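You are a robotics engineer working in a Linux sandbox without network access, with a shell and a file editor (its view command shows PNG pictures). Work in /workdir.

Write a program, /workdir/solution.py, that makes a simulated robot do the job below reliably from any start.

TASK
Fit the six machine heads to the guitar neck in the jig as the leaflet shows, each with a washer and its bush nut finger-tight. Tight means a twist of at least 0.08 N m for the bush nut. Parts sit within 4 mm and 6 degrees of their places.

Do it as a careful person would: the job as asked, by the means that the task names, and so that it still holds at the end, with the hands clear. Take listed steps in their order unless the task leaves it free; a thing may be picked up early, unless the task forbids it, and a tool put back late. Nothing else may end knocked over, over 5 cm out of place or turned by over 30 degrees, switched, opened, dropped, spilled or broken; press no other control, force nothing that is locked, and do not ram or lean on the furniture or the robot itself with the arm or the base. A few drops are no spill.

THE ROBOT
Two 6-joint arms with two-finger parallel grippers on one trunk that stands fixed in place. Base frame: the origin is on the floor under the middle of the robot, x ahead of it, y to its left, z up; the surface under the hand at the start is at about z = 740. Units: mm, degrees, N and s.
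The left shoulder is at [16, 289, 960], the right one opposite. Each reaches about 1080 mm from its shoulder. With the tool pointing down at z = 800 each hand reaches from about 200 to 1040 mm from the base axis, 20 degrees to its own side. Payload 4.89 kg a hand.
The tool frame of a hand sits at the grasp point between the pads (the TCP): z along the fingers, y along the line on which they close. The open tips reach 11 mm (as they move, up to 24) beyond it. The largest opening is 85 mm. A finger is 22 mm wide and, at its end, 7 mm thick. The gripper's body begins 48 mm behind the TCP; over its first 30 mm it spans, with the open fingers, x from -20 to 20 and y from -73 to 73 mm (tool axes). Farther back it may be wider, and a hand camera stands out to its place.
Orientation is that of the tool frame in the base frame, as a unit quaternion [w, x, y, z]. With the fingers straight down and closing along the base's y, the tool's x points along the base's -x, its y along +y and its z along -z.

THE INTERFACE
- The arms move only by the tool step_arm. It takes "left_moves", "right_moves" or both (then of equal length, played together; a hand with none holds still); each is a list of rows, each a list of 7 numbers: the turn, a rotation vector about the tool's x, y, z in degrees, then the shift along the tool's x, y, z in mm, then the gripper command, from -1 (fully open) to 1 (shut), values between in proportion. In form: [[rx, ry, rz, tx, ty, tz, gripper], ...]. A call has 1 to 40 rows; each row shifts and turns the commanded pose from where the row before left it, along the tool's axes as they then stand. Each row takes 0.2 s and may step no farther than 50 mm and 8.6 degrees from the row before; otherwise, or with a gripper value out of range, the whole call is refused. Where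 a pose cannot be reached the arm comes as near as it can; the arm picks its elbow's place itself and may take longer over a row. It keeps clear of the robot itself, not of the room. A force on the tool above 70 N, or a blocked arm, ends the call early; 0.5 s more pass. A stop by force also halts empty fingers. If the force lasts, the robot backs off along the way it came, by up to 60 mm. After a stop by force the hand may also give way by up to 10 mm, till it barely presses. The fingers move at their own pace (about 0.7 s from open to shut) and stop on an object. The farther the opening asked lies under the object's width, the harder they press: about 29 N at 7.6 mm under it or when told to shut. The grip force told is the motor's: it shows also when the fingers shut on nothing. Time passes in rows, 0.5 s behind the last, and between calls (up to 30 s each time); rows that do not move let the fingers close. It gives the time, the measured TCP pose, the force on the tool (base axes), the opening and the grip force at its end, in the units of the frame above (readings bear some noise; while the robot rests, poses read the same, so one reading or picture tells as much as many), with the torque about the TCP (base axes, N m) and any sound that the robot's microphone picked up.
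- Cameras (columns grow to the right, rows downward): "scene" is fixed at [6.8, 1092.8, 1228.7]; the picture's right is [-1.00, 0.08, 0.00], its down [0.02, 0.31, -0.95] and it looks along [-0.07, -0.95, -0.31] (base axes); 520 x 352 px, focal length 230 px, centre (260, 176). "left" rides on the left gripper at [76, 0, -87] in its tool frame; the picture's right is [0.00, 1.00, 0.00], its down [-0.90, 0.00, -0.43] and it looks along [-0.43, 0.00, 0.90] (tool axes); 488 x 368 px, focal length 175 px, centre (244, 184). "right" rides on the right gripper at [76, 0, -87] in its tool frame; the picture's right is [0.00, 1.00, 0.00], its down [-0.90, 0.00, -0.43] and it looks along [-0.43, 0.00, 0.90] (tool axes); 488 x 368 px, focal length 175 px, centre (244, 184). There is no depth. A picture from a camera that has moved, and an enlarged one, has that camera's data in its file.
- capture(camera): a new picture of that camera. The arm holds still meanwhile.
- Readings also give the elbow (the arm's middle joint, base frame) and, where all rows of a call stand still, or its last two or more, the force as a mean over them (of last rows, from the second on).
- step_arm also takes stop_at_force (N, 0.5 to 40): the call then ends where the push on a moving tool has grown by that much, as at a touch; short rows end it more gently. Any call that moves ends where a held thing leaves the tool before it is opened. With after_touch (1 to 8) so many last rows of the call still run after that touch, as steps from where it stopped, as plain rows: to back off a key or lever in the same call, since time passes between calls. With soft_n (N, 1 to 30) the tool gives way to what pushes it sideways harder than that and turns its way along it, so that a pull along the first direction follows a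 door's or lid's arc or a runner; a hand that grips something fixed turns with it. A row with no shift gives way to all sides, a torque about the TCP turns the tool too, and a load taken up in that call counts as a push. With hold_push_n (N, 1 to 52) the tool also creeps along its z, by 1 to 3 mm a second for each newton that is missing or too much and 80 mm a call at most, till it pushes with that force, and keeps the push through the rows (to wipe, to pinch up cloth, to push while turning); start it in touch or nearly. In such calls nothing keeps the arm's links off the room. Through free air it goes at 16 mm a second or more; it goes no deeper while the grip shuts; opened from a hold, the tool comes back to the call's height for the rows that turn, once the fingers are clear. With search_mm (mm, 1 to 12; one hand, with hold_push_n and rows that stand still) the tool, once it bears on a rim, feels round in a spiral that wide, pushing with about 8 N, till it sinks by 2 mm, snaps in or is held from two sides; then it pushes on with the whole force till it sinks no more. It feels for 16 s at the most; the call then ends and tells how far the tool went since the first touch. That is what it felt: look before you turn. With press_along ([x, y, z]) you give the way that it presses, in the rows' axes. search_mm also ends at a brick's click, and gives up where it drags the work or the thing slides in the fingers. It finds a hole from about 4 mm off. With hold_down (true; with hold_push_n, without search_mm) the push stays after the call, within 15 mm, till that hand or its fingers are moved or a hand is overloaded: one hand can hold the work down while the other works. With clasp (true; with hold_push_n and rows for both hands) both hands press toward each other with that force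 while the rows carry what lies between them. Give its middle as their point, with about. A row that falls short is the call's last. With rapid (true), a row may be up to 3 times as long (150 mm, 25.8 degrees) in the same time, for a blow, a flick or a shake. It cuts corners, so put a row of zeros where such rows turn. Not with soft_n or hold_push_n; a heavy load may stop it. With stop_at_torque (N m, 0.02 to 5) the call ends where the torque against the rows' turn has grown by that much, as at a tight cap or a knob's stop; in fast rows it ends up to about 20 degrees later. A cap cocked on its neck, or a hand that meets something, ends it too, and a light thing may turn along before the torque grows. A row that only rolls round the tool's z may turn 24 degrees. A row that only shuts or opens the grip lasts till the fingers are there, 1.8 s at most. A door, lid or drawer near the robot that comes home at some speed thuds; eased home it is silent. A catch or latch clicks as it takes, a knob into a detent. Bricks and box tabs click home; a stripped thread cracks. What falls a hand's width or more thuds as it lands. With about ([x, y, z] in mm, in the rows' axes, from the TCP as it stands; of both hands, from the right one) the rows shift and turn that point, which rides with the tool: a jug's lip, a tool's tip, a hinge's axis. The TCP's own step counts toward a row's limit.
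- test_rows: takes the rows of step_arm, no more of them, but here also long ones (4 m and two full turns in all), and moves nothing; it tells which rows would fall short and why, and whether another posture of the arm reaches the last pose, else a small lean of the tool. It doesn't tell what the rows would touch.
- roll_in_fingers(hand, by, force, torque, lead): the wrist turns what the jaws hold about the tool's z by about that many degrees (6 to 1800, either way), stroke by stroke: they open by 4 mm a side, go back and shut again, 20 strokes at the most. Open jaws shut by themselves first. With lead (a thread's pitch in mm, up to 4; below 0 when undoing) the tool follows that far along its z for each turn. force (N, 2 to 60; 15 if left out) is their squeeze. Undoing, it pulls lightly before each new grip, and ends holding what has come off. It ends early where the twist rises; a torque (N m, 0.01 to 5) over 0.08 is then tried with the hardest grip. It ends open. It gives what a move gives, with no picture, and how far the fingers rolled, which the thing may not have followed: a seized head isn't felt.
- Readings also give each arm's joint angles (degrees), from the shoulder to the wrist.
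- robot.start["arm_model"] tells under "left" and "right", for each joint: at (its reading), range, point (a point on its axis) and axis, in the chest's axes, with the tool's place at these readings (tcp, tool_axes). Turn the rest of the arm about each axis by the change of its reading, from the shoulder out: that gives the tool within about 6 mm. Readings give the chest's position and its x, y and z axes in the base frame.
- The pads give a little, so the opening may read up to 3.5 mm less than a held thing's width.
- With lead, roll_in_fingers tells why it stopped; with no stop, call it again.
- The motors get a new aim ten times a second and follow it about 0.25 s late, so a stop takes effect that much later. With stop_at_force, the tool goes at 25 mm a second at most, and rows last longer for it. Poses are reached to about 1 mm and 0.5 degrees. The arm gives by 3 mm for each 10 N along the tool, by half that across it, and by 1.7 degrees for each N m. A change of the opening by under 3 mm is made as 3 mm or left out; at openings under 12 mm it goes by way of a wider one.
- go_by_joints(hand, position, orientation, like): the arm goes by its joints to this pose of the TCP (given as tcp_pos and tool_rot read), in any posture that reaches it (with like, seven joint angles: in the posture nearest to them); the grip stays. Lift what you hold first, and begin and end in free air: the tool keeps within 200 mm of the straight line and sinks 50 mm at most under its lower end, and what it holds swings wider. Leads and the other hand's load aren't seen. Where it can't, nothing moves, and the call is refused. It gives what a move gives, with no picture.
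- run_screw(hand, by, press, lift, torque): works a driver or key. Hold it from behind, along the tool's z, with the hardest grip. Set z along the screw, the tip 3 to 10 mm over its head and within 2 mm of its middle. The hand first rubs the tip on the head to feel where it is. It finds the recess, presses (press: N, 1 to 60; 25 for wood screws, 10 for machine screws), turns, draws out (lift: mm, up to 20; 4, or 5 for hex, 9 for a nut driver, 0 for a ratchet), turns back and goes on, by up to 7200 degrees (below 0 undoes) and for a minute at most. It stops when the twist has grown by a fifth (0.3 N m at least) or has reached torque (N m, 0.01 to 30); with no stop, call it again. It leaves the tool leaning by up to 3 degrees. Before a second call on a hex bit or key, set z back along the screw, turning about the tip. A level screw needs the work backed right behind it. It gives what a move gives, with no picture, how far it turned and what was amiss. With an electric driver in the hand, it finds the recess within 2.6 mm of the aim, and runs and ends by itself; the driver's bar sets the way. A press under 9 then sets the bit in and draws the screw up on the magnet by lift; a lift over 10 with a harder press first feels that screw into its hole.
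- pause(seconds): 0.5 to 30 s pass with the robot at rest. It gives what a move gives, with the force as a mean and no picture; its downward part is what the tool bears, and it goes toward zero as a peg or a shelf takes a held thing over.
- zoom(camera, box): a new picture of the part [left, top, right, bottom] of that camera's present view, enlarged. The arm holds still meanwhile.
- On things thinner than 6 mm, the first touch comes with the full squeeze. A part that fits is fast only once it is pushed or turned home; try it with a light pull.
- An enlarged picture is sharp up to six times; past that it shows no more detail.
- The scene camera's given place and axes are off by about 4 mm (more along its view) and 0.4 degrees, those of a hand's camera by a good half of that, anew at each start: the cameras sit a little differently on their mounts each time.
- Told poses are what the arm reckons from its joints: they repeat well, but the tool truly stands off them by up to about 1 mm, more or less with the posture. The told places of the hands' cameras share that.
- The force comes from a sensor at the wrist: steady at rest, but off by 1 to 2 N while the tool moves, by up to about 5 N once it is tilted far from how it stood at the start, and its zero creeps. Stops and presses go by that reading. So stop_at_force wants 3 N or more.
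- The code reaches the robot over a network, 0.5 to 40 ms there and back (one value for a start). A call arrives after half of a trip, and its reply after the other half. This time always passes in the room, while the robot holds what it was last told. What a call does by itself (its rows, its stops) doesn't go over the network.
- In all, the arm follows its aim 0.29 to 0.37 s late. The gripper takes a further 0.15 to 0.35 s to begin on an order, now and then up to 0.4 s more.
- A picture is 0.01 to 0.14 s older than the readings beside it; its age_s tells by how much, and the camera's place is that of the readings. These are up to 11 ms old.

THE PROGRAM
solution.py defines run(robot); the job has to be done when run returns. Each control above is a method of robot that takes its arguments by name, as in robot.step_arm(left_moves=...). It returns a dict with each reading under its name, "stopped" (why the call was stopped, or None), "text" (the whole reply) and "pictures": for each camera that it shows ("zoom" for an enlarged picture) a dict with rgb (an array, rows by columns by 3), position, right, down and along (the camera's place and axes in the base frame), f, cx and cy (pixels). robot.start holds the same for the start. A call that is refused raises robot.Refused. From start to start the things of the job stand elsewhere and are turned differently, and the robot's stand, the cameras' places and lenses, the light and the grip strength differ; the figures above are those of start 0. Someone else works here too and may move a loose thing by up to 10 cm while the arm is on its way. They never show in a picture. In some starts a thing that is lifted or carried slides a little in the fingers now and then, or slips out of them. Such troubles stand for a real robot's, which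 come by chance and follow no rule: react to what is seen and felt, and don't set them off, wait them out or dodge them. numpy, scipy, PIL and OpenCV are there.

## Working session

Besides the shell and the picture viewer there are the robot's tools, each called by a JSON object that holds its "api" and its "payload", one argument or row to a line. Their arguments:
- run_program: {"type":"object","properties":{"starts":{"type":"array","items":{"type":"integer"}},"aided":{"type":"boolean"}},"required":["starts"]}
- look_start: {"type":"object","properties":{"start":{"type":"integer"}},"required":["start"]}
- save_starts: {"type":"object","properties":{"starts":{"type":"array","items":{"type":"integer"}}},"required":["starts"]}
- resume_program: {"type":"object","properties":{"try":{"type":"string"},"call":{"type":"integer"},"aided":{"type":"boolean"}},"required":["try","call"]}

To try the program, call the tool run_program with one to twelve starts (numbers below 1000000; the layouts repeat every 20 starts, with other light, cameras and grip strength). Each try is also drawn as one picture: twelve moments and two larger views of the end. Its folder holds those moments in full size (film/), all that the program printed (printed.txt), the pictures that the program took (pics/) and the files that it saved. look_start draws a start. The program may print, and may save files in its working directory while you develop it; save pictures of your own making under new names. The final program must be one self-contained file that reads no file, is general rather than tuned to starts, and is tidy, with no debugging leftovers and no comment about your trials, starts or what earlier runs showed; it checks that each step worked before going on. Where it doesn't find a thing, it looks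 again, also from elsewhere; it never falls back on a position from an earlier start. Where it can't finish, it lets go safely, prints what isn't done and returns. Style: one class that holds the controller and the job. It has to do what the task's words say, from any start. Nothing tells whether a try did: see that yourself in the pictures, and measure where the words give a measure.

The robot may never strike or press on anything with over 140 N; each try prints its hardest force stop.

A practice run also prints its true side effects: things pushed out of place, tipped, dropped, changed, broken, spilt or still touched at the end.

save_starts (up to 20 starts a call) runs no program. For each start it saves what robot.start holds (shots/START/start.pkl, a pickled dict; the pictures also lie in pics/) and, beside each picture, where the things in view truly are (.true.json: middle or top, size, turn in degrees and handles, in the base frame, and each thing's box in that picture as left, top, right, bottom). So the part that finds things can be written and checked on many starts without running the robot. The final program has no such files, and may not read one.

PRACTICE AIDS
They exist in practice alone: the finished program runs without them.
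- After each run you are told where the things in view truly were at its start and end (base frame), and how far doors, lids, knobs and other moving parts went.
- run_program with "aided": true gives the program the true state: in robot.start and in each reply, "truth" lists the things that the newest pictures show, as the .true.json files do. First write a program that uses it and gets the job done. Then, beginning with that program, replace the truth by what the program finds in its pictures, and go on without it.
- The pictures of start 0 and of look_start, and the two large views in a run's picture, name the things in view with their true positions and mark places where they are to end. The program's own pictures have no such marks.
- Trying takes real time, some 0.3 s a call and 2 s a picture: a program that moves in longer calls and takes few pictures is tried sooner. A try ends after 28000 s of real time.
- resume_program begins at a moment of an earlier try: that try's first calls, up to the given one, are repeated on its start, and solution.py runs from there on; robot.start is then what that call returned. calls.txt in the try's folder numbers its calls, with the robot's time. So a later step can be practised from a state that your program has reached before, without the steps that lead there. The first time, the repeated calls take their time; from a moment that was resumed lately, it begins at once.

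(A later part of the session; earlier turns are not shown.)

{"api": "run_program", "payload": {
  "starts": [52,53,54,55,57,58,59,60,68,76]
}}

```text
start 52: the program ran to its end; ended at 1180 s after 513 calls; force stops 0; side effects: none; picture: runs/074_start52/film.png
truly, at the start (base frame, mm): guitar neck middle [740.0, -253.0, 779.0], turned -91.0 degrees; machine head middle [480.0, -122.0, 759.0], turned 72.0 degrees; washer middle [464.0, 149.0, 757.0], turned -98.0 degrees; machine head middle [443.0, -196.0, 759.0], turned 94.0 degrees; washer middle [458.0, 107.0, 757.0], turned -98.0 degrees; machine head middle [488.0, -242.0, 759.0], turned 86.0 degrees; washer middle [453.0, 66.0, 757.0], turned -98.0 degrees; machine head middle [454.0, -303.0, 759.0], turned 101.0 degrees; washer middle [447.0, 24.0, 757.0], turned -98.0 degrees; machine head middle [453.0, -367.0, 759.0], turned -111.0 degrees; washer middle [442.0, -17.0, 757.0], turned -98.0 degrees; machine head middle [451.0, -464.0, 759.0], turned 150.0 degrees; washer middle [436.0, -59.0, 757.0], turned -98.0 degrees; bush nut middle [498.0, 145.0, 753.0], turned -98.0 degrees; bush nut middle [492.0, 103.0, 753.0], turned -98.0 degrees; bush nut middle [487.0, 61.0, 753.0], turned -98.0 degrees
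truly, at the end (base frame, mm): guitar neck middle [598.0, -180.0, 777.0], turned -90.0 degrees; machine head middle [558.0, 16.0, 771.0], turned 88.0 degrees; washer middle [571.0, 100.0, 777.0], turned -98.0 degrees; machine head middle [558.0, 102.0, 771.0], turned 88.0 degrees; washer middle [623.0, 100.0, 777.0], turned -103.0 degrees; machine head middle [636.0, 98.0, 771.0], turned -91.0 degrees; washer middle [571.0, 57.0, 778.0], turned -100.0 degrees; machine head middle [557.0, 58.0, 771.0], turned 90.0 degrees; washer middle [623.0, 57.0, 778.0], turned -98.0 degrees; machine head middle [636.0, 55.0, 771.0], turned -91.0 degrees; washer middle [571.0, 14.0, 778.0], turned -94.0 degrees; machine head middle [636.0, 12.0, 771.0], turned -91.0 degrees; washer middle [623.0, 14.0, 778.0], turned -98.0 degrees; bush nut middle [571.0, 14.0, 778.0], turned -130.0 degrees; bush nut middle [571.0, 56.0, 778.0], turned -130.0 degrees; bush nut middle [571.0, 100.0, 778.0], turned -128.0 degrees
All six machine heads are fitted and their bush nuts are tight.

start 53: the program ran to its end; ended at 1202 s after 566 calls; force stops 0; side effects: none; picture: runs/074_start53/film.png
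truly, at the start (base frame, mm): guitar neck middle [685.0, 15.0, 779.0], turned -92.0 degrees; machine head middle [440.0, -31.0, 759.0], turned -147.0 degrees; washer middle [417.0, 337.0, 757.0], turned -98.0 degrees; machine head middle [361.0, -99.0, 759.0], turned 11.0 degrees; washer middle [412.0, 295.0, 757.0], turned -98.0 degrees; machine head middle [429.0, -90.0, 759.0], turned 94.0 degrees; washer middle [406.0, 254.0, 757.0], turned -98.0 degrees; machine head middle [430.0, -195.0, 759.0], turned 84.0 degrees; washer middle [401.0, 212.0, 757.0], turned -98.0 degrees; machine head middle [435.0, -263.0, 759.0], turned 119.0 degrees; washer middle [395.0, 170.0, 757.0], turned -98.0 degrees; machine head middle [411.0, -343.0, 759.0], turned 40.0 degrees; washer middle [390.0, 129.0, 757.0], turned -98.0 degrees; bush nut middle [451.0, 333.0, 753.0], turned -98.0 degrees; bush nut middle [446.0, 291.0, 753.0], turned -98.0 degrees; bush nut middle [440.0, 249.0, 753.0], turned -98.0 degrees
truly, at the end (base frame, mm): guitar neck middle [547.0, -30.0, 777.0], turned -90.0 degrees; machine head middle [586.0, 248.0, 771.0], turned -90.0 degrees; washer middle [521.0, 249.0, 777.0], turned -99.0 degrees; machine head middle [507.0, 165.0, 771.0], turned 89.0 degrees; machine head middle [508.0, 251.0, 771.0], turned 91.0 degrees; machine head middle [508.0, 208.0, 771.0], turned 89.0 degrees; washer middle [521.0, 163.0, 778.0], turned -113.0 degrees; machine head middle [586.0, 162.0, 771.0], turned -91.0 degrees; bush nut middle [521.0, 163.0, 778.0], turned -149.0 degrees; bush nut middle [521.0, 206.0, 778.0], turned -134.0 degrees; bush nut middle [521.0, 249.0, 778.0], turned -129.0 degrees; bush nut middle [573.0, 163.0, 778.0], turned -129.0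 degrees; bush nut middle [573.0, 207.0, 778.0], turned -137.0 degrees; bush nut middle [573.0, 250.0, 778.0], turned -136.0 degrees; white parts box lid middle [552.0, 562.0, 741.0], turned to 0.0 degrees (shut 90.0, open 0.0); white parts box lid flap middle [552.0, 465.0, 741.0], turned to 0.0 degrees (shut 90.0, open 0.0)
truly, parts that move: white parts box lid turns from 90 (shut) to 0 (open) degrees: 0 at the start, 0 to 0 on the way, 0 at the end; white parts box lid flap turns from 90 (shut) to 0 (open) degrees: 0 at the start, 0 to 0 on the way, 0 at the end; white parts box back wall turns from 90 (shut) to 0 (open) degrees: -0 at the start, -0 to -0 on the way, -0 at the end
All six machine heads are fitted and their bush nuts are tight.

start 54: the program ran to its end; ended at 229 s after 123 calls; force stops 1, the hardest at 70 N; side effects: none; picture: runs/074_start54/film.png
truly, at the start (base frame, mm): guitar neck middle [809.0, -166.0, 779.0], turned -89.0 degrees; machine head middle [523.0, -106.0, 759.0], turned 90.0 degrees; washer middle [520.0, 160.0, 757.0], turned -94.0 degrees; machine head middle [530.0, -216.0, 759.0], turned 95.0 degrees; washer middle [517.0, 118.0, 757.0], turned -94.0 degrees; machine head middle [479.0, -288.0, 759.0], turned -144.0 degrees; washer middle [514.0, 76.0, 757.0], turned -94.0 degrees; machine head middle [555.0, -347.0, 759.0], turned 48.0 degrees; washer middle [511.0, 35.0, 757.0], turned -94.0 degrees; machine head middle [516.0, -453.0, 759.0], turned 68.0 degrees; washer middle [508.0, -7.0, 757.0], turned -94.0 degrees; machine head middle [494.0, -386.0, 759.0], turned 14.0 degrees; washer middle [505.0, -49.0, 757.0], turned -94.0 degrees; bush nut middle [554.0, 158.0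, 753.0], turned -94.0 degrees; bush nut middle [551.0, 116.0, 753.0], turned -94.0 degrees; bush nut middle [548.0, 74.0, 753.0], turned -94.0 degrees
truly, at the end (base frame, mm): guitar neck middle [809.0, -166.0, 779.0], turned -89.0 degrees; machine head middle [523.0, -106.0, 759.0], turned 90.0 degrees; washer middle [520.0, 160.0, 757.0], turned -94.0 degrees; machine head middle [608.0, 102.0, 771.0], turned 90.0 degrees; washer middle [517.0, 118.0, 757.0], turned -94.0 degrees; machine head middle [677.0, 81.0, 773.0], turned -52.0 degrees; washer middle [514.0, 76.0, 757.0], turned -94.0 degrees; machine head middle [683.0, 99.0, 775.0], turned -90.0 degrees; washer middle [511.0, 35.0, 757.0], turned -94.0 degrees; machine head middle [608.0, 16.0, 771.0], turned 90.0 degrees; washer middle [508.0, -7.0, 757.0], turned -94.0 degrees; machine head middle [608.0, 58.0, 771.0], turned 90.0 degrees; washer middle [505.0, -49.0, 757.0], turned -94.0 degrees; bush nut middle [554.0, 158.0, 753.0], turned -94.0 degrees; bush nut middle [551.0, 116.0, 753.0], turned -94.0 degrees; bush nut middle [548.0, 74.0, 753.0], turned -94.0 degrees
Stopped: stopped in row 3 (right hand): the held thing left the tool; the commanded pose is now the measured one. Not done: the machine heads, the neck, the washers, the bush nuts.

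start 55: the program ran to its end; ended at 1400 s after 637 calls; force stops 0; side effects: none; picture: runs/074_start55/film.png
truly, at the start (base frame, mm): guitar neck middle [864.0, -98.0, 779.0], turned -87.0 degrees; machine head middle [563.0, 23.0, 759.0], turned -110.0 degrees; washer middle [565.0, 312.0, 757.0], turned -98.0 degrees; machine head middle [521.0, -74.0, 759.0], turned -170.0 degrees; washer middle [559.0, 270.0, 757.0], turned -98.0 degrees; machine head middle [591.0, -82.0, 759.0], turned 88.0 degrees; washer middle [553.0, 229.0, 757.0], turned -98.0 degrees; machine head middle [554.0, -204.0, 759.0], turned 108.0 degrees; washer middle [547.0, 187.0, 757.0], turned -98.0 degrees; machine head middle [586.0, -400.0, 759.0], turned 178.0 degrees; washer middle [542.0, 146.0, 757.0], turned -98.0 degrees; machine head middle [558.0, -295.0, 759.0], turned -6.0 degrees; washer middle [536.0, 104.0, 757.0], turned -98.0 degrees; bush nut middle [598.0, 307.0, 753.0], turned -98.0 degrees; bush nut middle [593.0, 266.0, 753.0], turned -98.0 degrees; bush nut middle [587.0, 224.0, 753.0], turned -98.0 degrees
truly, at the end (base frame, mm): guitar neck middle [698.0, -30.0, 777.0], turned -90.0 degrees; machine head middle [657.0, 165.0, 771.0], turned 89.0 degrees; washer middle [671.0, 249.0, 777.0], turned -96.0 degrees; machine head middle [736.0, 248.0, 771.0], turned -90.0 degrees; washer middle [723.0, 249.0, 777.0], turned -100.0 degrees; machine head middle [657.0, 251.0, 771.0], turned 89.0 degrees; washer middle [671.0, 207.0, 778.0], turned -106.0 degrees; machine head middle [736.0, 205.0, 771.0], turned -92.0 degrees; washer middle [723.0, 206.0, 778.0], turned -98.0 degrees; machine head middle [658.0, 208.0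, 771.0], turned 89.0 degrees; washer middle [671.0, 163.0, 778.0], turned -150.0 degrees; machine head middle [736.0, 162.0, 771.0], turned -92.0 degrees; washer middle [723.0, 163.0, 778.0], turned -92.0 degrees; bush nut middle [671.0, 164.0, 778.0], turned -132.0 degrees; bush nut middle [671.0, 207.0, 778.0], turned -132.0 degrees; bush nut middle [671.0, 249.0, 778.0], turned -134.0 degrees
All six machine heads are fitted and their bush nuts are tight.

start 57: the program ran to its end; ended at 1249 s after 546 calls; force stops 0; side effects: none; picture: runs/074_start57/film.png
truly, at the start (base frame, mm): guitar neck middle [673.0, -232.0, 779.0], turned -92.0 degrees; machine head middle [403.0, -67.0, 759.0], turned -103.0 degrees; washer middle [419.0, 242.0, 757.0], turned -94.0 degrees; machine head middle [413.0, -251.0, 759.0], turned -101.0 degrees; washer middle [416.0, 200.0, 757.0], turned -94.0 degrees; machine head middle [424.0, -435.0, 759.0], turned 134.0 degrees; washer middle [412.0, 159.0, 757.0], turned -94.0 degrees; machine head middle [401.0, -161.0, 759.0], turned 36.0 degrees; washer middle [409.0, 117.0, 757.0], turned -94.0 degrees; machine head middle [396.0, -303.0, 759.0], turned 85.0 degrees; washer middle [406.0, 75.0, 757.0], turned -94.0 degrees; machine head middle [397.0, -357.0, 759.0], turned 79.0 degrees; washer middle [403.0, 33.0, 757.0], turned -94.0 degrees; bush nut middle [453.0, 240.0, 753.0], turned -94.0 degrees; bush nut middle [450.0, 198.0, 753.0], turned -94.0 degrees; bush nut middle [446.0, 156.0, 753.0], turned -94.0 degrees
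truly, at the end (base frame, mm): guitar neck middle [547.0, -130.0, 777.0], turned -90.0 degrees; machine head middle [586.0, 148.0, 771.0], turned -92.0 degrees; machine head middle [587.0, 105.0, 771.0], turned -90.0 degrees; machine head middle [586.0, 61.0, 771.0], turned -92.0 degrees; washer middle [521.0, 106.0, 778.0], turned -98.0 degrees; machine head middle [508.0, 108.0, 771.0], turned 90.0 degrees; washer middle [521.0, 63.0, 778.0], turned -97.0 degrees; machine head middle [508.0, 65.0, 771.0], turned 89.0 degrees; bush nut middle [521.0, 64.0, 778.0], turned -125.0 degrees; bush nut middle [521.0, 106.0, 778.0], turned -152.0 degrees; bush nut middle [521.0, 149.0, 778.0], turned -152.0 degrees; bush nut middle [573.0, 63.0, 778.0], turned -133.0 degrees; bush nut middle [573.0, 106.0, 778.0], turned -133.0 degrees; bush nut middle [573.0, 149.0, 778.0], turned -132.0 degrees; white parts box right back ear middle [440.0, 565.0, 741.0], turned to 0.0 degrees (shut 90.0, open 0.0); white parts box right lid wing middle [450.0, 459.0, 741.0], turned to 0.0 degrees (shut 90.0, open 0.0)
truly, parts that move: white parts box right back ear turns from 90 (shut) to 0 (open) degrees: 0 at the start, 0 to 0 on the way, 0 at the end; white parts box right lid wing turns from 90 (shut) to 0 (open) degrees: 0 at the start, 0 to 0 on the way, 0 at the end; white parts box back wall turns from 90 (shut) to 0 (open) degrees: -0 at the start, -0 to -0 on the way, -0 at the end; white parts box lid turns from 90 (shut) to 0 (open) degrees: 0 at the start, 0 to 0 on the way, 0 at the end; white parts box right side turns from 90 (shut) to 0 (open) degrees: -0 at the start, -0 to -0 on the way, -0 at the end; white parts box lid flap turns from 90 (shut) to 0 (open) degrees: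 0 at the start, 0 to 0 on the way, 0 at the end; white parts box left lid wing turns from 90 (shut) to 0 (open) degrees: 0 at the start, 0 to 0 on the way, 0 at the end
All six machine heads are fitted and their bush nuts are tight.

start 58: the program ran to its end; ended at 1304 s after 847 calls; force stops 0; side effects: none; picture: runs/074_start58/film.png
truly, at the start (base frame, mm): guitar neck middle [692.0, -111.0, 779.0], turned -91.0 degrees; machine head middle [422.0, -32.0, 759.0], turned 106.0 degrees; washer middle [405.0, 242.0, 757.0], turned -87.0 degrees; machine head middle [426.0, -88.0, 759.0], turned 90.0 degrees; washer middle [407.0, 200.0, 757.0], turned -87.0 degrees; machine head middle [422.0, -144.0, 759.0], turned -56.0 degrees; washer middle [409.0, 158.0, 757.0], turned -87.0 degrees; machine head middle [382.0, -247.0, 759.0], turned -143.0 degrees; washer middle [412.0, 116.0, 757.0], turned -87.0 degrees; machine head middle [444.0, -272.0, 759.0], turned -25.0 degrees; washer middle [414.0, 74.0, 757.0], turned -87.0 degrees; machine head middle [437.0, -381.0, 759.0], turned 149.0 degrees; washer middle [416.0, 32.0, 757.0], turned -87.0 degrees; bush nut middle [439.0, 243.0, 753.0], turned -87.0 degrees; bush nut middle [441.0, 201.0, 753.0], turned -87.0 degrees; bush nut middle [443.0, 159.0, 753.0], turned -87.0 degrees
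truly, at the end (base frame, mm): guitar neck middle [547.0, -80.0, 777.0], turned -90.0 degrees; machine head middle [508.0, 158.0, 771.0], turned 90.0 degrees; machine head middle [508.0, 201.0, 771.0], turned 90.0 degrees; machine head middle [587.0, 112.0, 771.0], turned -90.0 degrees; machine head middle [586.0, 155.0, 771.0], turned -90.0 degrees; machine head middle [508.0, 115.0, 771.0], turned 90.0 degrees; bush nut middle [439.0, 244.0, 753.0], turned -87.0 degrees; bush nut middle [441.0, 202.0, 753.0], turned -87.0 degrees; bush nut middle [443.0, 160.0, 753.0], turned -87.0 degrees; bush nut middle [445.0, 118.0, 753.0], turned -87.0 degrees; bush nut middle [447.0, 76.0, 753.0], turned -87.0 degrees; bush nut middle [450.0, 34.0, 753.0], turned -87.0 degrees; white parts box right lid wing middle [450.0, 509.0, 741.0], turned to 0.0 degrees (shut 90.0, open 0.0); white parts box lid middle [552.0, 512.0, 741.0], turned to 0.0 degrees (shut 90.0, open 0.0); white parts box lid flap middle [552.0, 415.0, 741.0], turned to 0.0 degrees (shut 90.0, open 0.0); white parts box left lid wing middle [654.0, 509.0, 741.0], turned to 0.0 degrees (shut 90.0, open 0.0)
truly, parts that move: white parts box right lid wing turns from 90 (shut) to 0 (open) degrees: 0 at the start, 0 to 0 on the way, 0 at the end; white parts box lid turns from 90 (shut) to 0 (open) degrees: 0 at the start, 0 to 0 on the way, 0 at the end; white parts box lid flap turns from 90 (shut) to 0 (open) degrees: 0 at the start, 0 to 0 on the way, 0 at the end; white parts box left lid wing turns from 90 (shut) to 0 (open) degrees: 0 at the start, 0 to 0 on the way, 0 at the end; white parts box right back ear turns from 90 (shut) to 0 (open) degrees: 0 at the start, 0 to 0 on the way, 0 at the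 end; white parts box back wall turns from 90 (shut) to 0 (open) degrees: -0 at the start, -0 to -0 on the way, -0 at the end; white parts box right side turns from 90 (shut) to 0 (open) degrees: -0 at the start, -0 to -0 on the way, -0 at the end
Stopped: 6 washers are not on their posts. Not done: the washers, the bush nuts.

start 59: the program ran to its end; ended at 1256 s after 474 calls; force stops 0; side effects: none; picture: runs/074_start59/film.png
truly, at the start (base frame, mm): guitar neck middle [670.0, -6.0, 779.0], turned -90.0 degrees; machine head middle [406.0, -87.0, 759.0], turned 104.0 degrees; washer middle [409.0, 197.0, 757.0], turned -93.0 degrees; machine head middle [441.0, -145.0, 759.0], turned 89.0 degrees; washer middle [407.0, 155.0, 757.0], turned -93.0 degrees; machine head middle [427.0, -196.0, 759.0], turned 94.0 degrees; washer middle [405.0, 113.0, 757.0], turned -93.0 degrees; machine head middle [423.0, -269.0, 759.0], turned 80.0 degrees; washer middle [403.0, 71.0, 757.0], turned -93.0 degrees; machine head middle [410.0, -471.0, 759.0], turned -70.0 degrees; washer middle [401.0, 29.0, 757.0], turned -93.0 degrees; machine head middle [405.0, -395.0, 759.0], turned -151.0 degrees; washer middle [399.0, -13.0, 757.0], turned -93.0 degrees; bush nut middle [441.0, 154.0, 753.0], turned -93.0 degrees; bush nut middle [439.0, 112.0, 753.0], turned -93.0 degrees; bush nut middle [437.0, 70.0, 753.0], turned -93.0 degrees
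truly, at the end (base frame, mm): guitar neck middle [547.0, -130.0, 777.0], turned -90.0 degrees; machine head middle [586.0, 148.0, 771.0], turned -89.0 degrees; machine head middle [508.0, 65.0, 771.0], turned 89.0 degrees; machine head middle [508.0, 109.0, 771.0], turned 88.0 degrees; machine head middle [507.0, 151.0, 771.0], turned 90.0 degrees; washer middle [521.0, 64.0, 778.0], turned -95.0 degrees; machine head middle [586.0, 62.0, 771.0], turned -92.0 degrees; bush nut middle [521.0, 64.0, 778.0], turned -132.0 degrees; bush nut middle [521.0, 107.0, 778.0], turned -137.0 degrees; bush nut middle [521.0, 149.0, 778.0], turned -127.0 degrees; bush nut middle [573.0, 64.0, 778.0], turned -138.0 degrees; bush nut middle [573.0, 106.0, 778.0], turned -132.0 degrees; bush nut middle [573.0, 149.0, 778.0], turned -126.0 degrees; white parts box right lid wing middle [450.0, 459.0, 741.0], turned to 0.0 degrees (shut 90.0, open 0.0); white parts box back wall middle [552.0, 564.0, 741.0], turned to -0.0 degrees (shut 90.0, open 0.0); white parts box lid middle [552.0, 462.0, 741.0], turned to 0.0 degrees (shut 90.0, open 0.0)
truly, parts that move: white parts box lid flap turns from 90 (shut) to 0 (open) degrees: 0 at the start, 0 to 0 on the way, 0 at the end; white parts box right lid wing turns from 90 (shut) to 0 (open) degrees: 0 at the start, 0 to 0 on the way, 0 at the end; white parts box back wall turns from 90 (shut) to 0 (open) degrees: -0 at the start, -0 to -0 on the way, -0 at the end; white parts box lid turns from 90 (shut) to 0 (open) degrees: 0 at the start, 0 to 0 on the way, 0 at the end; white parts box left lid wing turns from 90 (shut) to 0 (open) degrees: 0 at the start, 0 to 0 on the way, 0 at the end
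All six machine heads are fitted and their bush nuts are tight.

start 60: the program ran to its end; ended at 1269 s after 570 calls; force stops 0; side effects: none; picture: runs/074_start60/film.png
truly, at the start (base frame, mm): guitar neck middle [692.0, -105.0, 779.0], turned -92.0 degrees; machine head middle [386.0, -200.0, 759.0], turned 177.0 degrees; washer middle [392.0, 129.0, 757.0], turned -90.0 degrees; machine head middle [440.0, -166.0, 759.0], turned 153.0 degrees; washer middle [392.0, 87.0, 757.0], turned -90.0 degrees; machine head middle [397.0, -285.0, 759.0], turned -164.0 degrees; washer middle [392.0, 45.0, 757.0], turned -90.0 degrees; machine head middle [409.0, -471.0, 759.0], turned -40.0 degrees; washer middle [392.0, 3.0, 757.0], turned -90.0 degrees; machine head middle [415.0, -347.0, 759.0], turned 95.0 degrees; washer middle [392.0, -39.0, 757.0], turned -90.0 degrees; machine head middle [434.0, -399.0, 759.0], turned 82.0 degrees; washer middle [392.0, -81.0, 757.0], turned -90.0 degrees; bush nut middle [426.0, 3.0, 753.0], turned -90.0 degrees; bush nut middle [426.0, -39.0, 753.0], turned -90.0 degrees; bush nut middle [426.0, -81.0, 753.0], turned -90.0 degrees
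truly, at the end (base frame, mm): guitar neck middle [546.0, -180.0, 777.0], turned -90.0 degrees; machine head middle [586.0, 12.0, 771.0], turned -90.0 degrees; machine head middle [507.0, 101.0, 771.0], turned 90.0 degrees; machine head middle [586.0, 55.0, 771.0], turned -91.0 degrees; machine head middle [507.0, 58.0, 771.0], turned 89.0 degrees; washer middle [521.0, 13.0, 778.0], turned -92.0 degrees; machine head middle [507.0, 15.0, 771.0], turned 90.0 degrees; bush nut middle [521.0, 13.0, 778.0], turned -133.0 degrees; white parts box right back ear middle [440.0, 515.0, 741.0], turned to 0.0 degrees (shut 90.0, open 0.0); white parts box right side middle [440.0, 622.0, 741.0], turned to -0.0 degrees (shut 90.0, open 0.0); white parts box right lid wing middle [450.0, 409.0, 741.0], turned to 0.0 degrees (shut 90.0, open 0.0); white parts box back wall middle [552.0, 514.0, 741.0], turned to -0.0 degrees (shut 90.0, open 0.0); white parts box middle [552.0, 622.0, 741.0], turned -180.0 degrees; white parts box lid middle [552.0, 412.0, 741.0], turned to 0.0 degrees (shut 90.0, open 0.0); white parts box right front ear middle [440.0, 729.0, 741.0], turned to -0.0 degrees (shut 90.0, open 0.0); white parts box left back ear middle [664.0, 515.0, 741.0], turned to 0.0 degrees (shut 90.0, open 0.0)
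truly, parts that move: white parts box lid flap turns from 90 (shut) to 0 (open) degrees: 0 at the start, 0 to 0 on the way, 0 at the end; white parts box lid turns from 90 (shut) to 0 (open) degrees: 0 at the start, 0 to 0 on the way, 0 at the end; white parts box left lid wing turns from 90 (shut) to 0 (open) degrees: 0 at the start, 0 to 0 on the way, 0 at the end; white parts box right back ear turns from 90 (shut) to 0 (open) degrees: 0 at the start, 0 to 0 on the way, 0 at the end; white parts box right side turns from 90 (shut) to 0 (open) degrees: -0 at the start, -0 to -0 on the way, -0 at the end; white parts box right lid wing turns from 90 (shut) to 0 (open) degrees: 0 at the start, 0 to 0 on the way, 0 at the end; white parts box back wall turns from 90 (shut) to 0 (open) degrees: -0 at the start, -0 to -0 on the way, -0 at the end; white parts box right front ear turns from 90 (shut) to 0 (open) degrees: -0 at the start, -0 to -0 on the way, -0 at the end
All six machine heads are fitted and their bush nuts are tight.

start 68: the program ran to its end; ended at 1154 s after 530 calls; force stops 0; side effects: none; picture: runs/074_start68/film.png
truly, at the start (base frame, mm): guitar neck middle [807.0, -156.0, 779.0], turned -95.0 degrees; machine head middle [578.0, 326.0, 759.0], turned 12.0 degrees; machine head middle [508.0, -73.0, 759.0], turned 109.0 degrees; washer middle [515.0, 195.0, 757.0], turned -98.0 degrees; machine head middle [529.0, -125.0, 759.0], turned -93.0 degrees; washer middle [509.0, 153.0, 757.0], turned -98.0 degrees; machine head middle [508.0, -212.0, 759.0], turned -28.0 degrees; washer middle [502.0, 112.0, 757.0], turned -98.0 degrees; machine head middle [495.0, -443.0, 759.0], turned -48.0 degrees; washer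 middle [496.0, 70.0, 757.0], turned -98.0 degrees; machine head middle [522.0, -336.0, 759.0], turned -137.0 degrees; washer middle [490.0, 29.0, 757.0], turned -98.0 degrees; bush nut middle [555.0, 231.0, 753.0], turned -98.0 degrees; bush nut middle [548.0, 190.0, 753.0], turned -98.0 degrees; bush nut middle [542.0, 148.0, 753.0], turned -98.0 degrees; bush nut middle [536.0, 107.0, 753.0], turned -98.0 degrees
truly, at the end (base frame, mm): guitar neck middle [647.0, -80.0, 777.0], turned -90.0 degrees; machine head middle [608.0, 201.0, 771.0], turned 88.0 degrees; washer middle [621.0, 199.0, 777.0], turned -100.0 degrees; machine head middle [608.0, 158.0, 771.0], turned 88.0 degrees; washer middle [673.0, 200.0, 777.0], turned -98.0 degrees; machine head middle [686.0, 198.0, 771.0], turned -91.0 degrees; washer middle [621.0, 157.0, 778.0], turned -100.0 degrees; machine head middle [686.0, 155.0, 771.0], turned -92.0 degrees; washer middle [673.0, 156.0, 778.0], turned -101.0 degrees; machine head middle [608.0, 115.0, 771.0], turned 88.0 degrees; washer middle [621.0, 113.0, 778.0], turned -81.0 degrees; machine head middle [686.0, 112.0, 771.0], turned -91.0 degrees; washer middle [673.0, 113.0, 778.0], turned -99.0 degrees; bush nut middle [621.0, 113.0, 778.0], turned -128.0 degrees; bush nut middle [621.0, 156.0, 778.0], turned -156.0 degrees; bush nut middle [621.0, 199.0, 778.0], turned -132.0 degrees
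All six machine heads are fitted and their bush nuts are tight.

start 76: the program ran to its end; ended at 1183 s after 515 calls; force stops 0; side effects: none; picture: runs/074_start76/film.png
truly, at the start (base frame, mm): guitar neck middle [781.0, -99.0, 779.0], turned -90.0 degrees; machine head middle [478.0, -79.0, 759.0], turned 71.0 degrees; washer middle [459.0, 196.0, 757.0], turned -94.0 degrees; machine head middle [486.0, -157.0, 759.0], turned 99.0 degrees; washer middle [456.0, 154.0, 757.0], turned -94.0 degrees; machine head middle [499.0, -299.0, 759.0], turned 144.0 degrees; washer middle [453.0, 112.0, 757.0], turned -94.0 degrees; machine head middle [431.0, -290.0, 759.0], turned 66.0 degrees; washer middle [450.0, 70.0, 757.0], turned -94.0 degrees; machine head middle [448.0, -427.0, 759.0], turned 166.0 degrees; washer middle [447.0, 28.0, 757.0], turned -94.0 degrees; machine head middle [504.0, -383.0, 759.0], turned -5.0 degrees; washer middle [444.0, -14.0, 757.0], turned -94.0 degrees; bush nut middle [487.0, 109.0, 753.0], turned -94.0 degrees; bush nut middle [484.0, 68.0, 753.0], turned -94.0 degrees; bush nut middle [481.0, 26.0, 753.0], turned -94.0 degrees
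truly, at the end (base frame, mm): guitar neck middle [597.0, -130.0, 777.0], turned -90.0 degrees; machine head middle [637.0, 105.0, 771.0], turned -92.0 degrees; washer middle [571.0, 149.0, 777.0], turned -96.0 degrees; machine head middle [557.0, 65.0, 771.0], turned 91.0 degrees; washer middle [623.0, 150.0, 777.0], turned -96.0 degrees; machine head middle [558.0, 108.0, 771.0], turned 88.0 degrees; washer middle [571.0, 107.0, 778.0], turned -96.0 degrees; machine head middle [557.0, 151.0, 771.0], turned 89.0 degrees; washer middle [623.0, 106.0, 778.0], turned -95.0 degrees; machine head middle [637.0, 62.0, 771.0], turned -90.0 degrees; washer middle [571.0, 64.0, 778.0], turned -95.0 degrees; machine head middle [636.0, 148.0, 771.0], turned -92.0 degrees; washer middle [624.0, 64.0, 778.0], turned 173.0 degrees; bush nut middle [571.0, 64.0, 778.0], turned -131.0 degrees; bush nut middle [571.0, 107.0, 778.0], turned -123.0 degrees; bush nut middle [571.0, 149.0, 778.0], turned -156.0 degrees
All six machine heads are fitted and their bush nuts are tight.
```

```bash
cd /workdir; cat > tmp/ps.py <<'E'
import sys,glob,cv2,os,numpy as np
d,a,b,out=sys.argv[1],int(sys.argv[2]),int(sys.argv[3]),sys.argv[4]
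fs=[f for f in sorted(glob.glob(d+'/pics/*.png'),key=lambda f:int(os.path.basename(f).split('_')[0])) if a<=int(os.path.basename(f).split('_')[0])<=b]
ims=[]
for f in fs[:30]:
    im=cv2.resize(cv2.imread(f),(325,245),interpolation=cv2.INTER_AREA); cv2.putText(im,os.path.basename(f)[:-4],(4,14),0,0.5,(0,255,255),1); ims.append(im)
while len(ims)%5: ims.append(np.zeros_like(ims[0]))
cv2.imwrite(out,np.vstack([np.hstack(ims[i:i+5]) for i in range(0,len(ims),5)]))
E
python tmp/ps.py runs/074_start54 60 200 tmp/a.png; sed -n '70,125p' runs/074_start54/calls.txt | tr '\n' ';'; echo; ls runs/074_start58/pics | grep png | tr '\n' ' ' | cut -c1-2500; python tmp/ps.py runs/074_start58 135 240 tmp/b.png
```

```text
70 133.1 s step_arm;71 133.1 s zoom;72 137.3 s step_arm;73 137.3 s zoom;74 139.8 s step_arm;75 141.1 s step_arm;76 146.9 s step_arm;77 146.9 s zoom;78 147.9 s step_arm;79 148.8 s step_arm;80 149.7 s step_arm;81 150.5 s step_arm;82 152.0 s step_arm;83 153.9 s step_arm;84 155.6 s step_arm;85 157.1 s step_arm;86 157.1 s zoom;87 160.5 s step_arm;88 160.6 s zoom;89 163.0 s step_arm;90 164.5 s step_arm;91 173.2 s step_arm;92 175.3 s step_arm;93 175.3 s zoom;94 176.2 s step_arm;95 177.1 s step_arm;96 178.0 s step_arm;97 179.1 s step_arm;98 180.0 s step_arm;99 181.1 s step_arm;100 182.6 s step_arm;101 183.9 s step_arm;102 190.2 s step_arm;103 190.2 s zoom;104 192.3 s step_arm;105 192.3 s zoom;106 194.2 s step_arm;107 194.2 s zoom;108 196.4 s step_arm;109 196.5 s zoom;110 198.6 s step_arm;111 201.6 s step_arm;112 205.1 s step_arm;113 207.7 s step_arm;114 210.0 s step_arm;115 212.6 s step_arm;116 216.1 s step_arm;117 219.0 s step_arm;118 220.7 s step_arm;119 221.6 s step_arm;120 222.6 s step_arm;121 223.5 s step_arm;122 224.4 s step_arm;123 228.9 s step_arm;
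000_left.png 000_right.png 000_scene.png 004_left.png 009_zoom.png 011_zoom.png 014_zoom.png 016_zoom.png 019_zoom.png 023_right.png 029_zoom.png 031_zoom.png 034_zoom.png 036_zoom.png 039_zoom.png 041_zoom.png 044_zoom.png 047_zoom.png 052_zoom.png 058_zoom.png 062_zoom.png 073_zoom.png 075_zoom.png 077_zoom.png 080_zoom.png 082_zoom.png 087_zoom.png 094_zoom.png 097_zoom.png 105_zoom.png 107_zoom.png 109_zoom.png 111_zoom.png 114_zoom.png 116_zoom.png 121_zoom.png 127_zoom.png 129_zoom.png 134_zoom.png 141_zoom.png 143_zoom.png 145_zoom.png 147_zoom.png 149_zoom.png 160_zoom.png 162_zoom.png 167_zoom.png 172_zoom.png 174_zoom.png 179_zoom.png 184_zoom.png 186_zoom.png 188_zoom.png 196_zoom.png 198_zoom.png 200_zoom.png 202_zoom.png 205_zoom.png 210_zoom.png 217_zoom.png 219_zoom.png 221_zoom.png 224_zoom.png 226_zoom.png 236_zoom.png 238_zoom.png 242_zoom.png 249_zoom.png 251_zoom.png 253_zoom.png 255_zoom.png 260_zoom.png 262_zoom.png 264_zoom.png 266_zoom.png 270_zoom.png 274_zoom.png 276_zoom.png 278_zoom.png 287_zoom.png 289_zoom.png 291_zoom.png 293_zoom.png 295_zoom.png 297_zoom.png 299_zoom.png 301_zoom.png 303_zoom.png 305_zoom.png 307_zoom.png 310_zoom.png 312_zoom.png 314_zoom.png 316_zoom.png 318_zoom.png 320_zoom.png 322_zoom.png 324_zoom.png 326_zoom.png 328_zoom.png 331_zoom.png 333_zoom.png 335_zoom.png 337_zoom.png 339_zoom.png 341_zoom.png 343_zoom.png 345_zoom.png 347_zoom.png 349_zoom.png 352_zoom.png 354_zoom.png 356_zoom.png 358_zoom.png 360_zoom.png 362_zoom.png 364_zoom.png 366_zoom.png 368_zoom.png 370_zoom.png 373_zoom.png 375_zoom.png 377_zoom.png 379_zoom.png 381_zoom.png 383_zoom.png 385_zoom.png 387_zoom.png 389_zoom.png 391_zoom.png 393_zoom.png 396_zoom.png 398_zoom.png 400_zoom.png 402_zoom.png 404_zoom.png 406_zoom.png 408_zoom.png 410_zoom.png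 412_zoom.png 414_zoom.png 416_zoom.png 419_zoom.png 421_zoom.png 423_zoom.png 425_zoom.png 427_zoom.png 429_zoom.png 431_zoom.png 433_zoom.png 435_zoom.png 437_zoom.png 439_zoom.png 442_zoom.png 444_zoom.png 446_zoom.png 448_zoom.png 450_zoom.png 452_zoom.png 454_zoom.png 456_zoom.png 458_zoom.png 460_zoom.png 462_zoom.png 464_zoom.png 466_zoom.png 469_zoom.png 471_zoom.png 473_zoom.png 480_zoom.png 482_zoom.png 484_zoom.png 486_zoom.png 488_zoom.png 490_zoom.png 492_zoom.png 494_zoom.png 496_zoom.png 499_zoom.png 501_zoom.png 503_zoom.png 505_zoom.png 507_zoom.png 509_zoom.png 517_zoom.png 519_zoom.png 521_zoom.png 523_zoom.png 525_zoom.png 528_zoom.png 530_zoom.png 532_zoom.png 5
```

View /workdir/tmp/a.png

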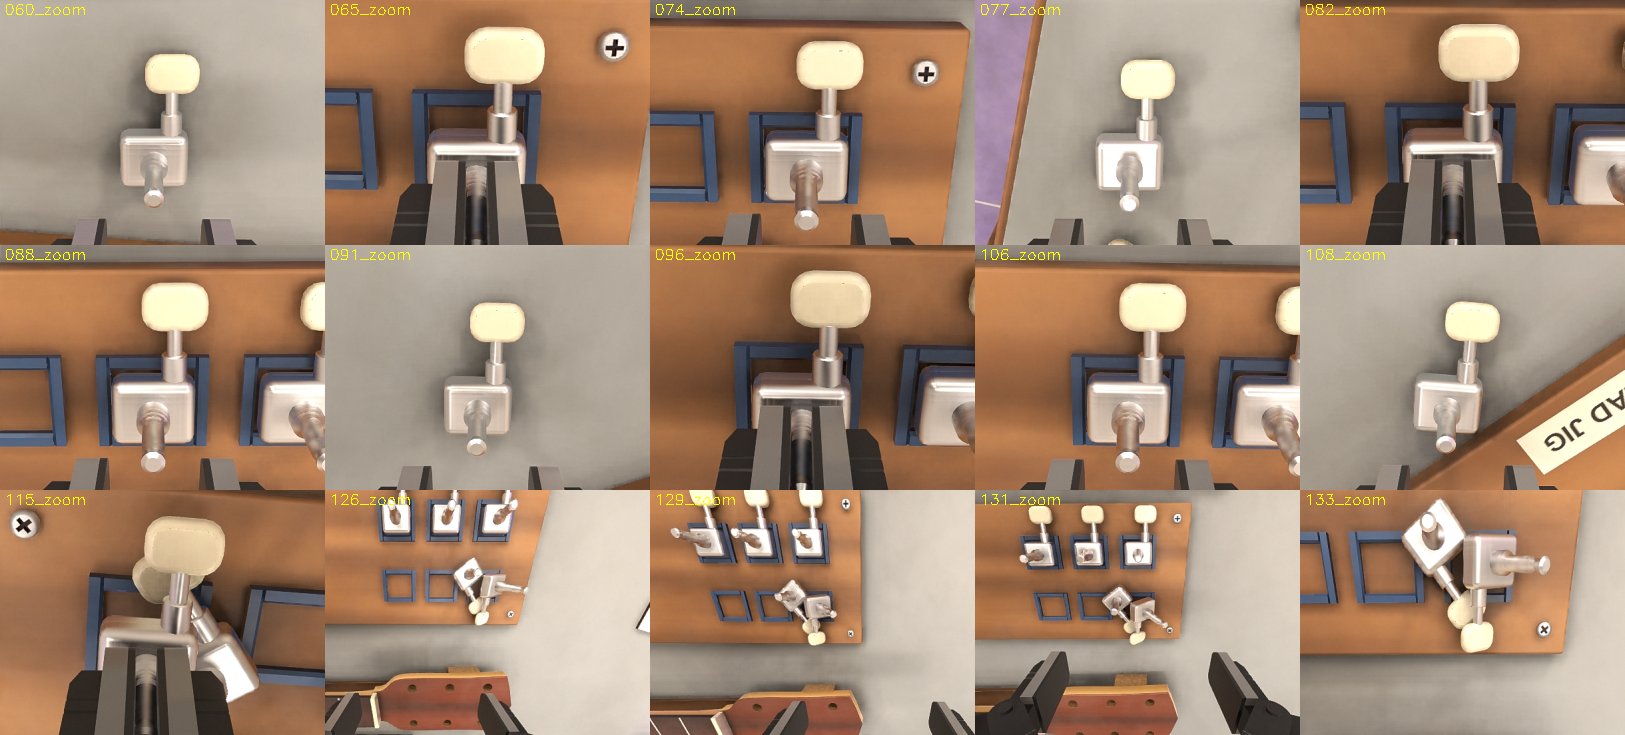

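View /workdir/tmp/b.png

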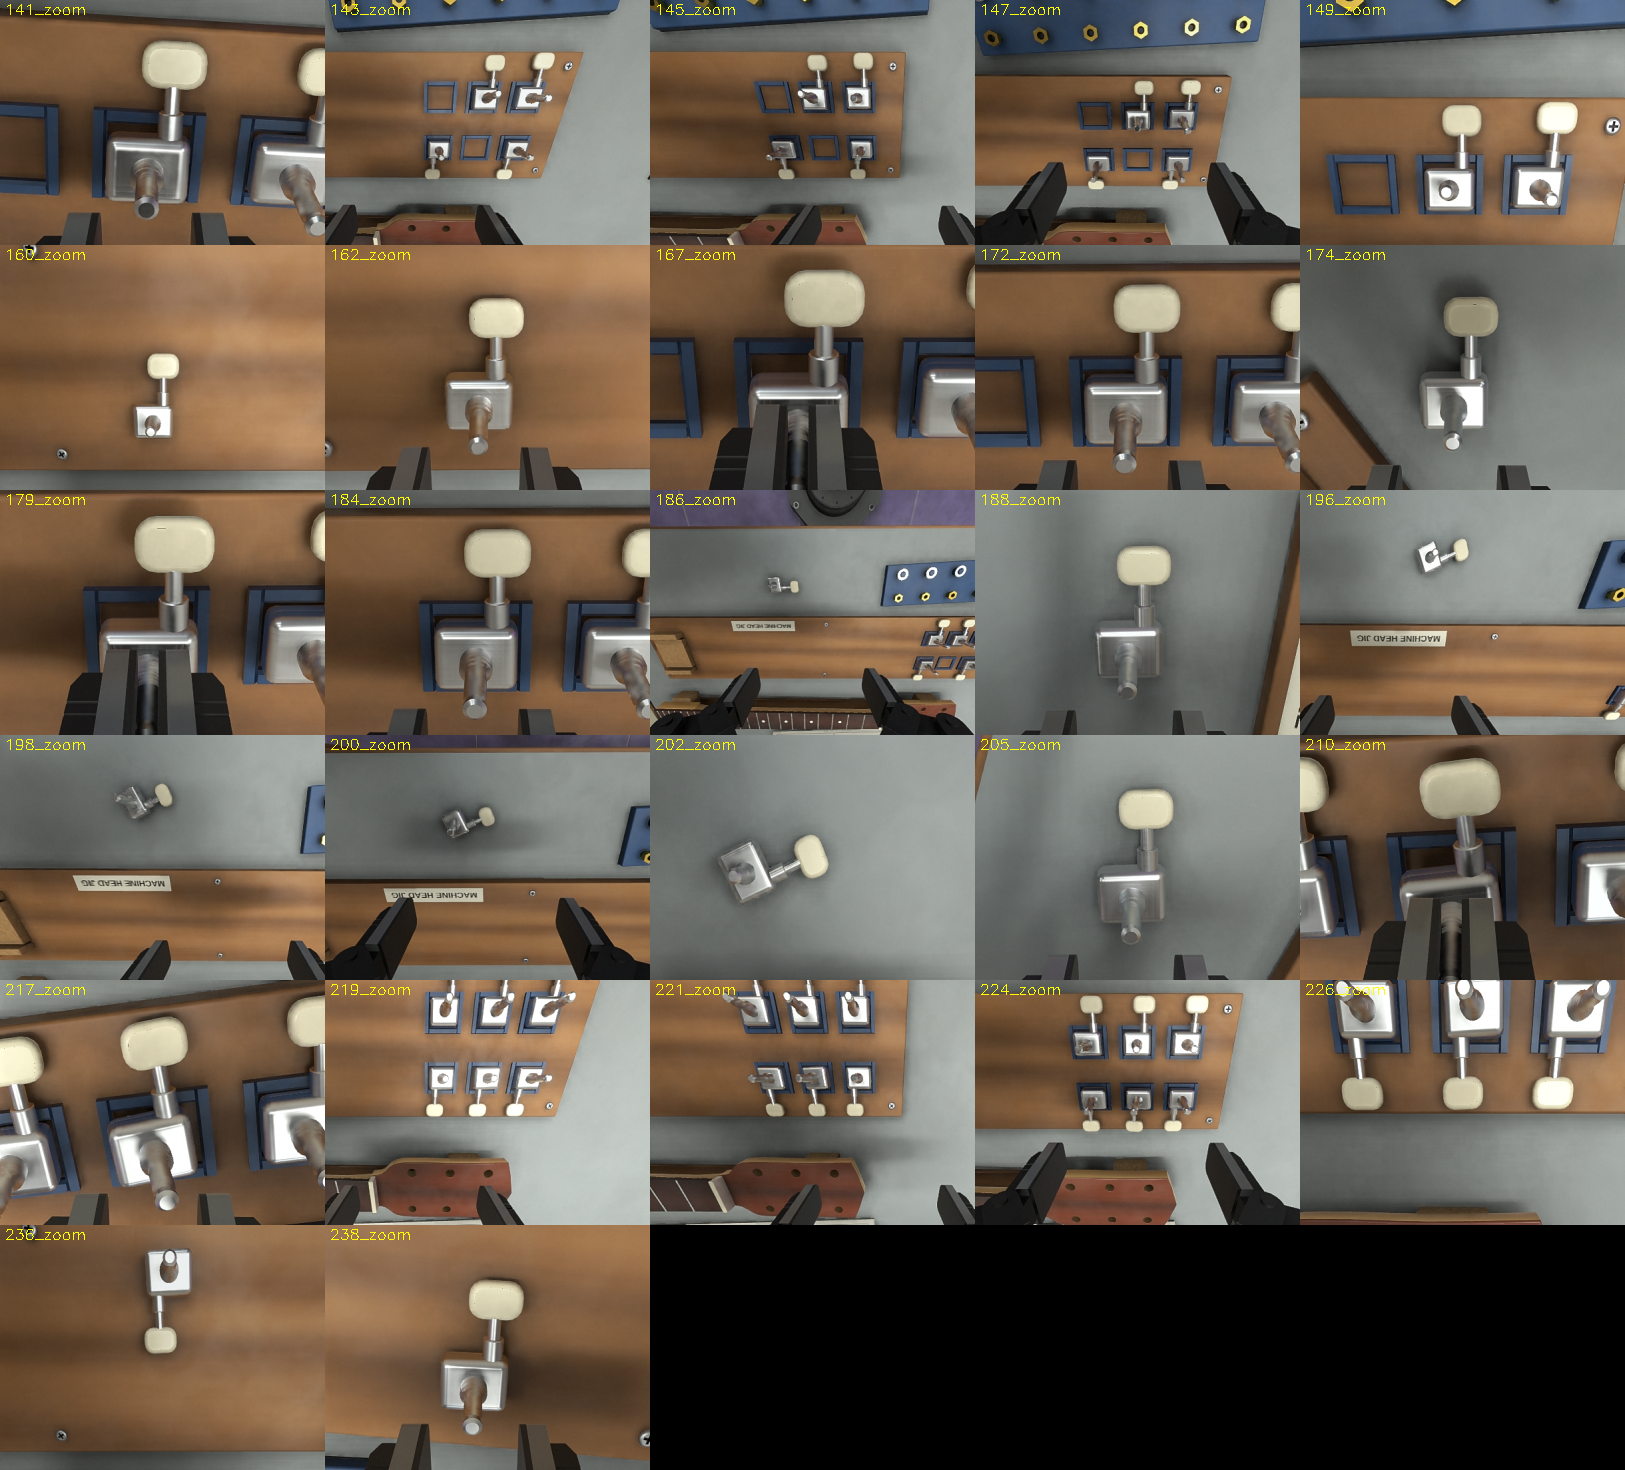

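```bash
cd /workdir && python tmp/ps.py runs/074_start54 40 60 tmp/a.png; sed -n '34,58p' runs/074_start54/calls.txt | tr '\n' ';'; python tmp/ps.py runs/074_start58 249 326 tmp/b.png; ls runs/074_start58/pics | grep png | sort -n | tail -8; cat runs/074_start58/printed.txt
```

```text
34 71.0 s zoom;35 73.5 s step_arm;36 75.0 s step_arm;37 79.8 s step_arm;38 80.7 s step_arm;39 81.8 s step_arm;40 87.9 s step_arm;41 87.9 s zoom;42 90.0 s step_arm;43 90.0 s zoom;44 91.9 s step_arm;45 92.0 s zoom;46 95.2 s step_arm;47 95.2 s zoom;48 97.6 s step_arm;49 98.9 s step_arm;50 103.6 s step_arm;51 103.6 s zoom;52 104.5 s step_arm;53 105.4 s step_arm;54 106.3 s step_arm;55 107.8 s step_arm;56 109.7 s step_arm;57 111.4 s step_arm;58 112.9 s step_arm;883_zoom.png
885_zoom.png
892_zoom.png
894_zoom.png
896_zoom.png
898_zoom.png
900_zoom.png
902_zoom.png
Stopped: 6 washers are not on their posts. Not done: the washers, the bush nuts.
```

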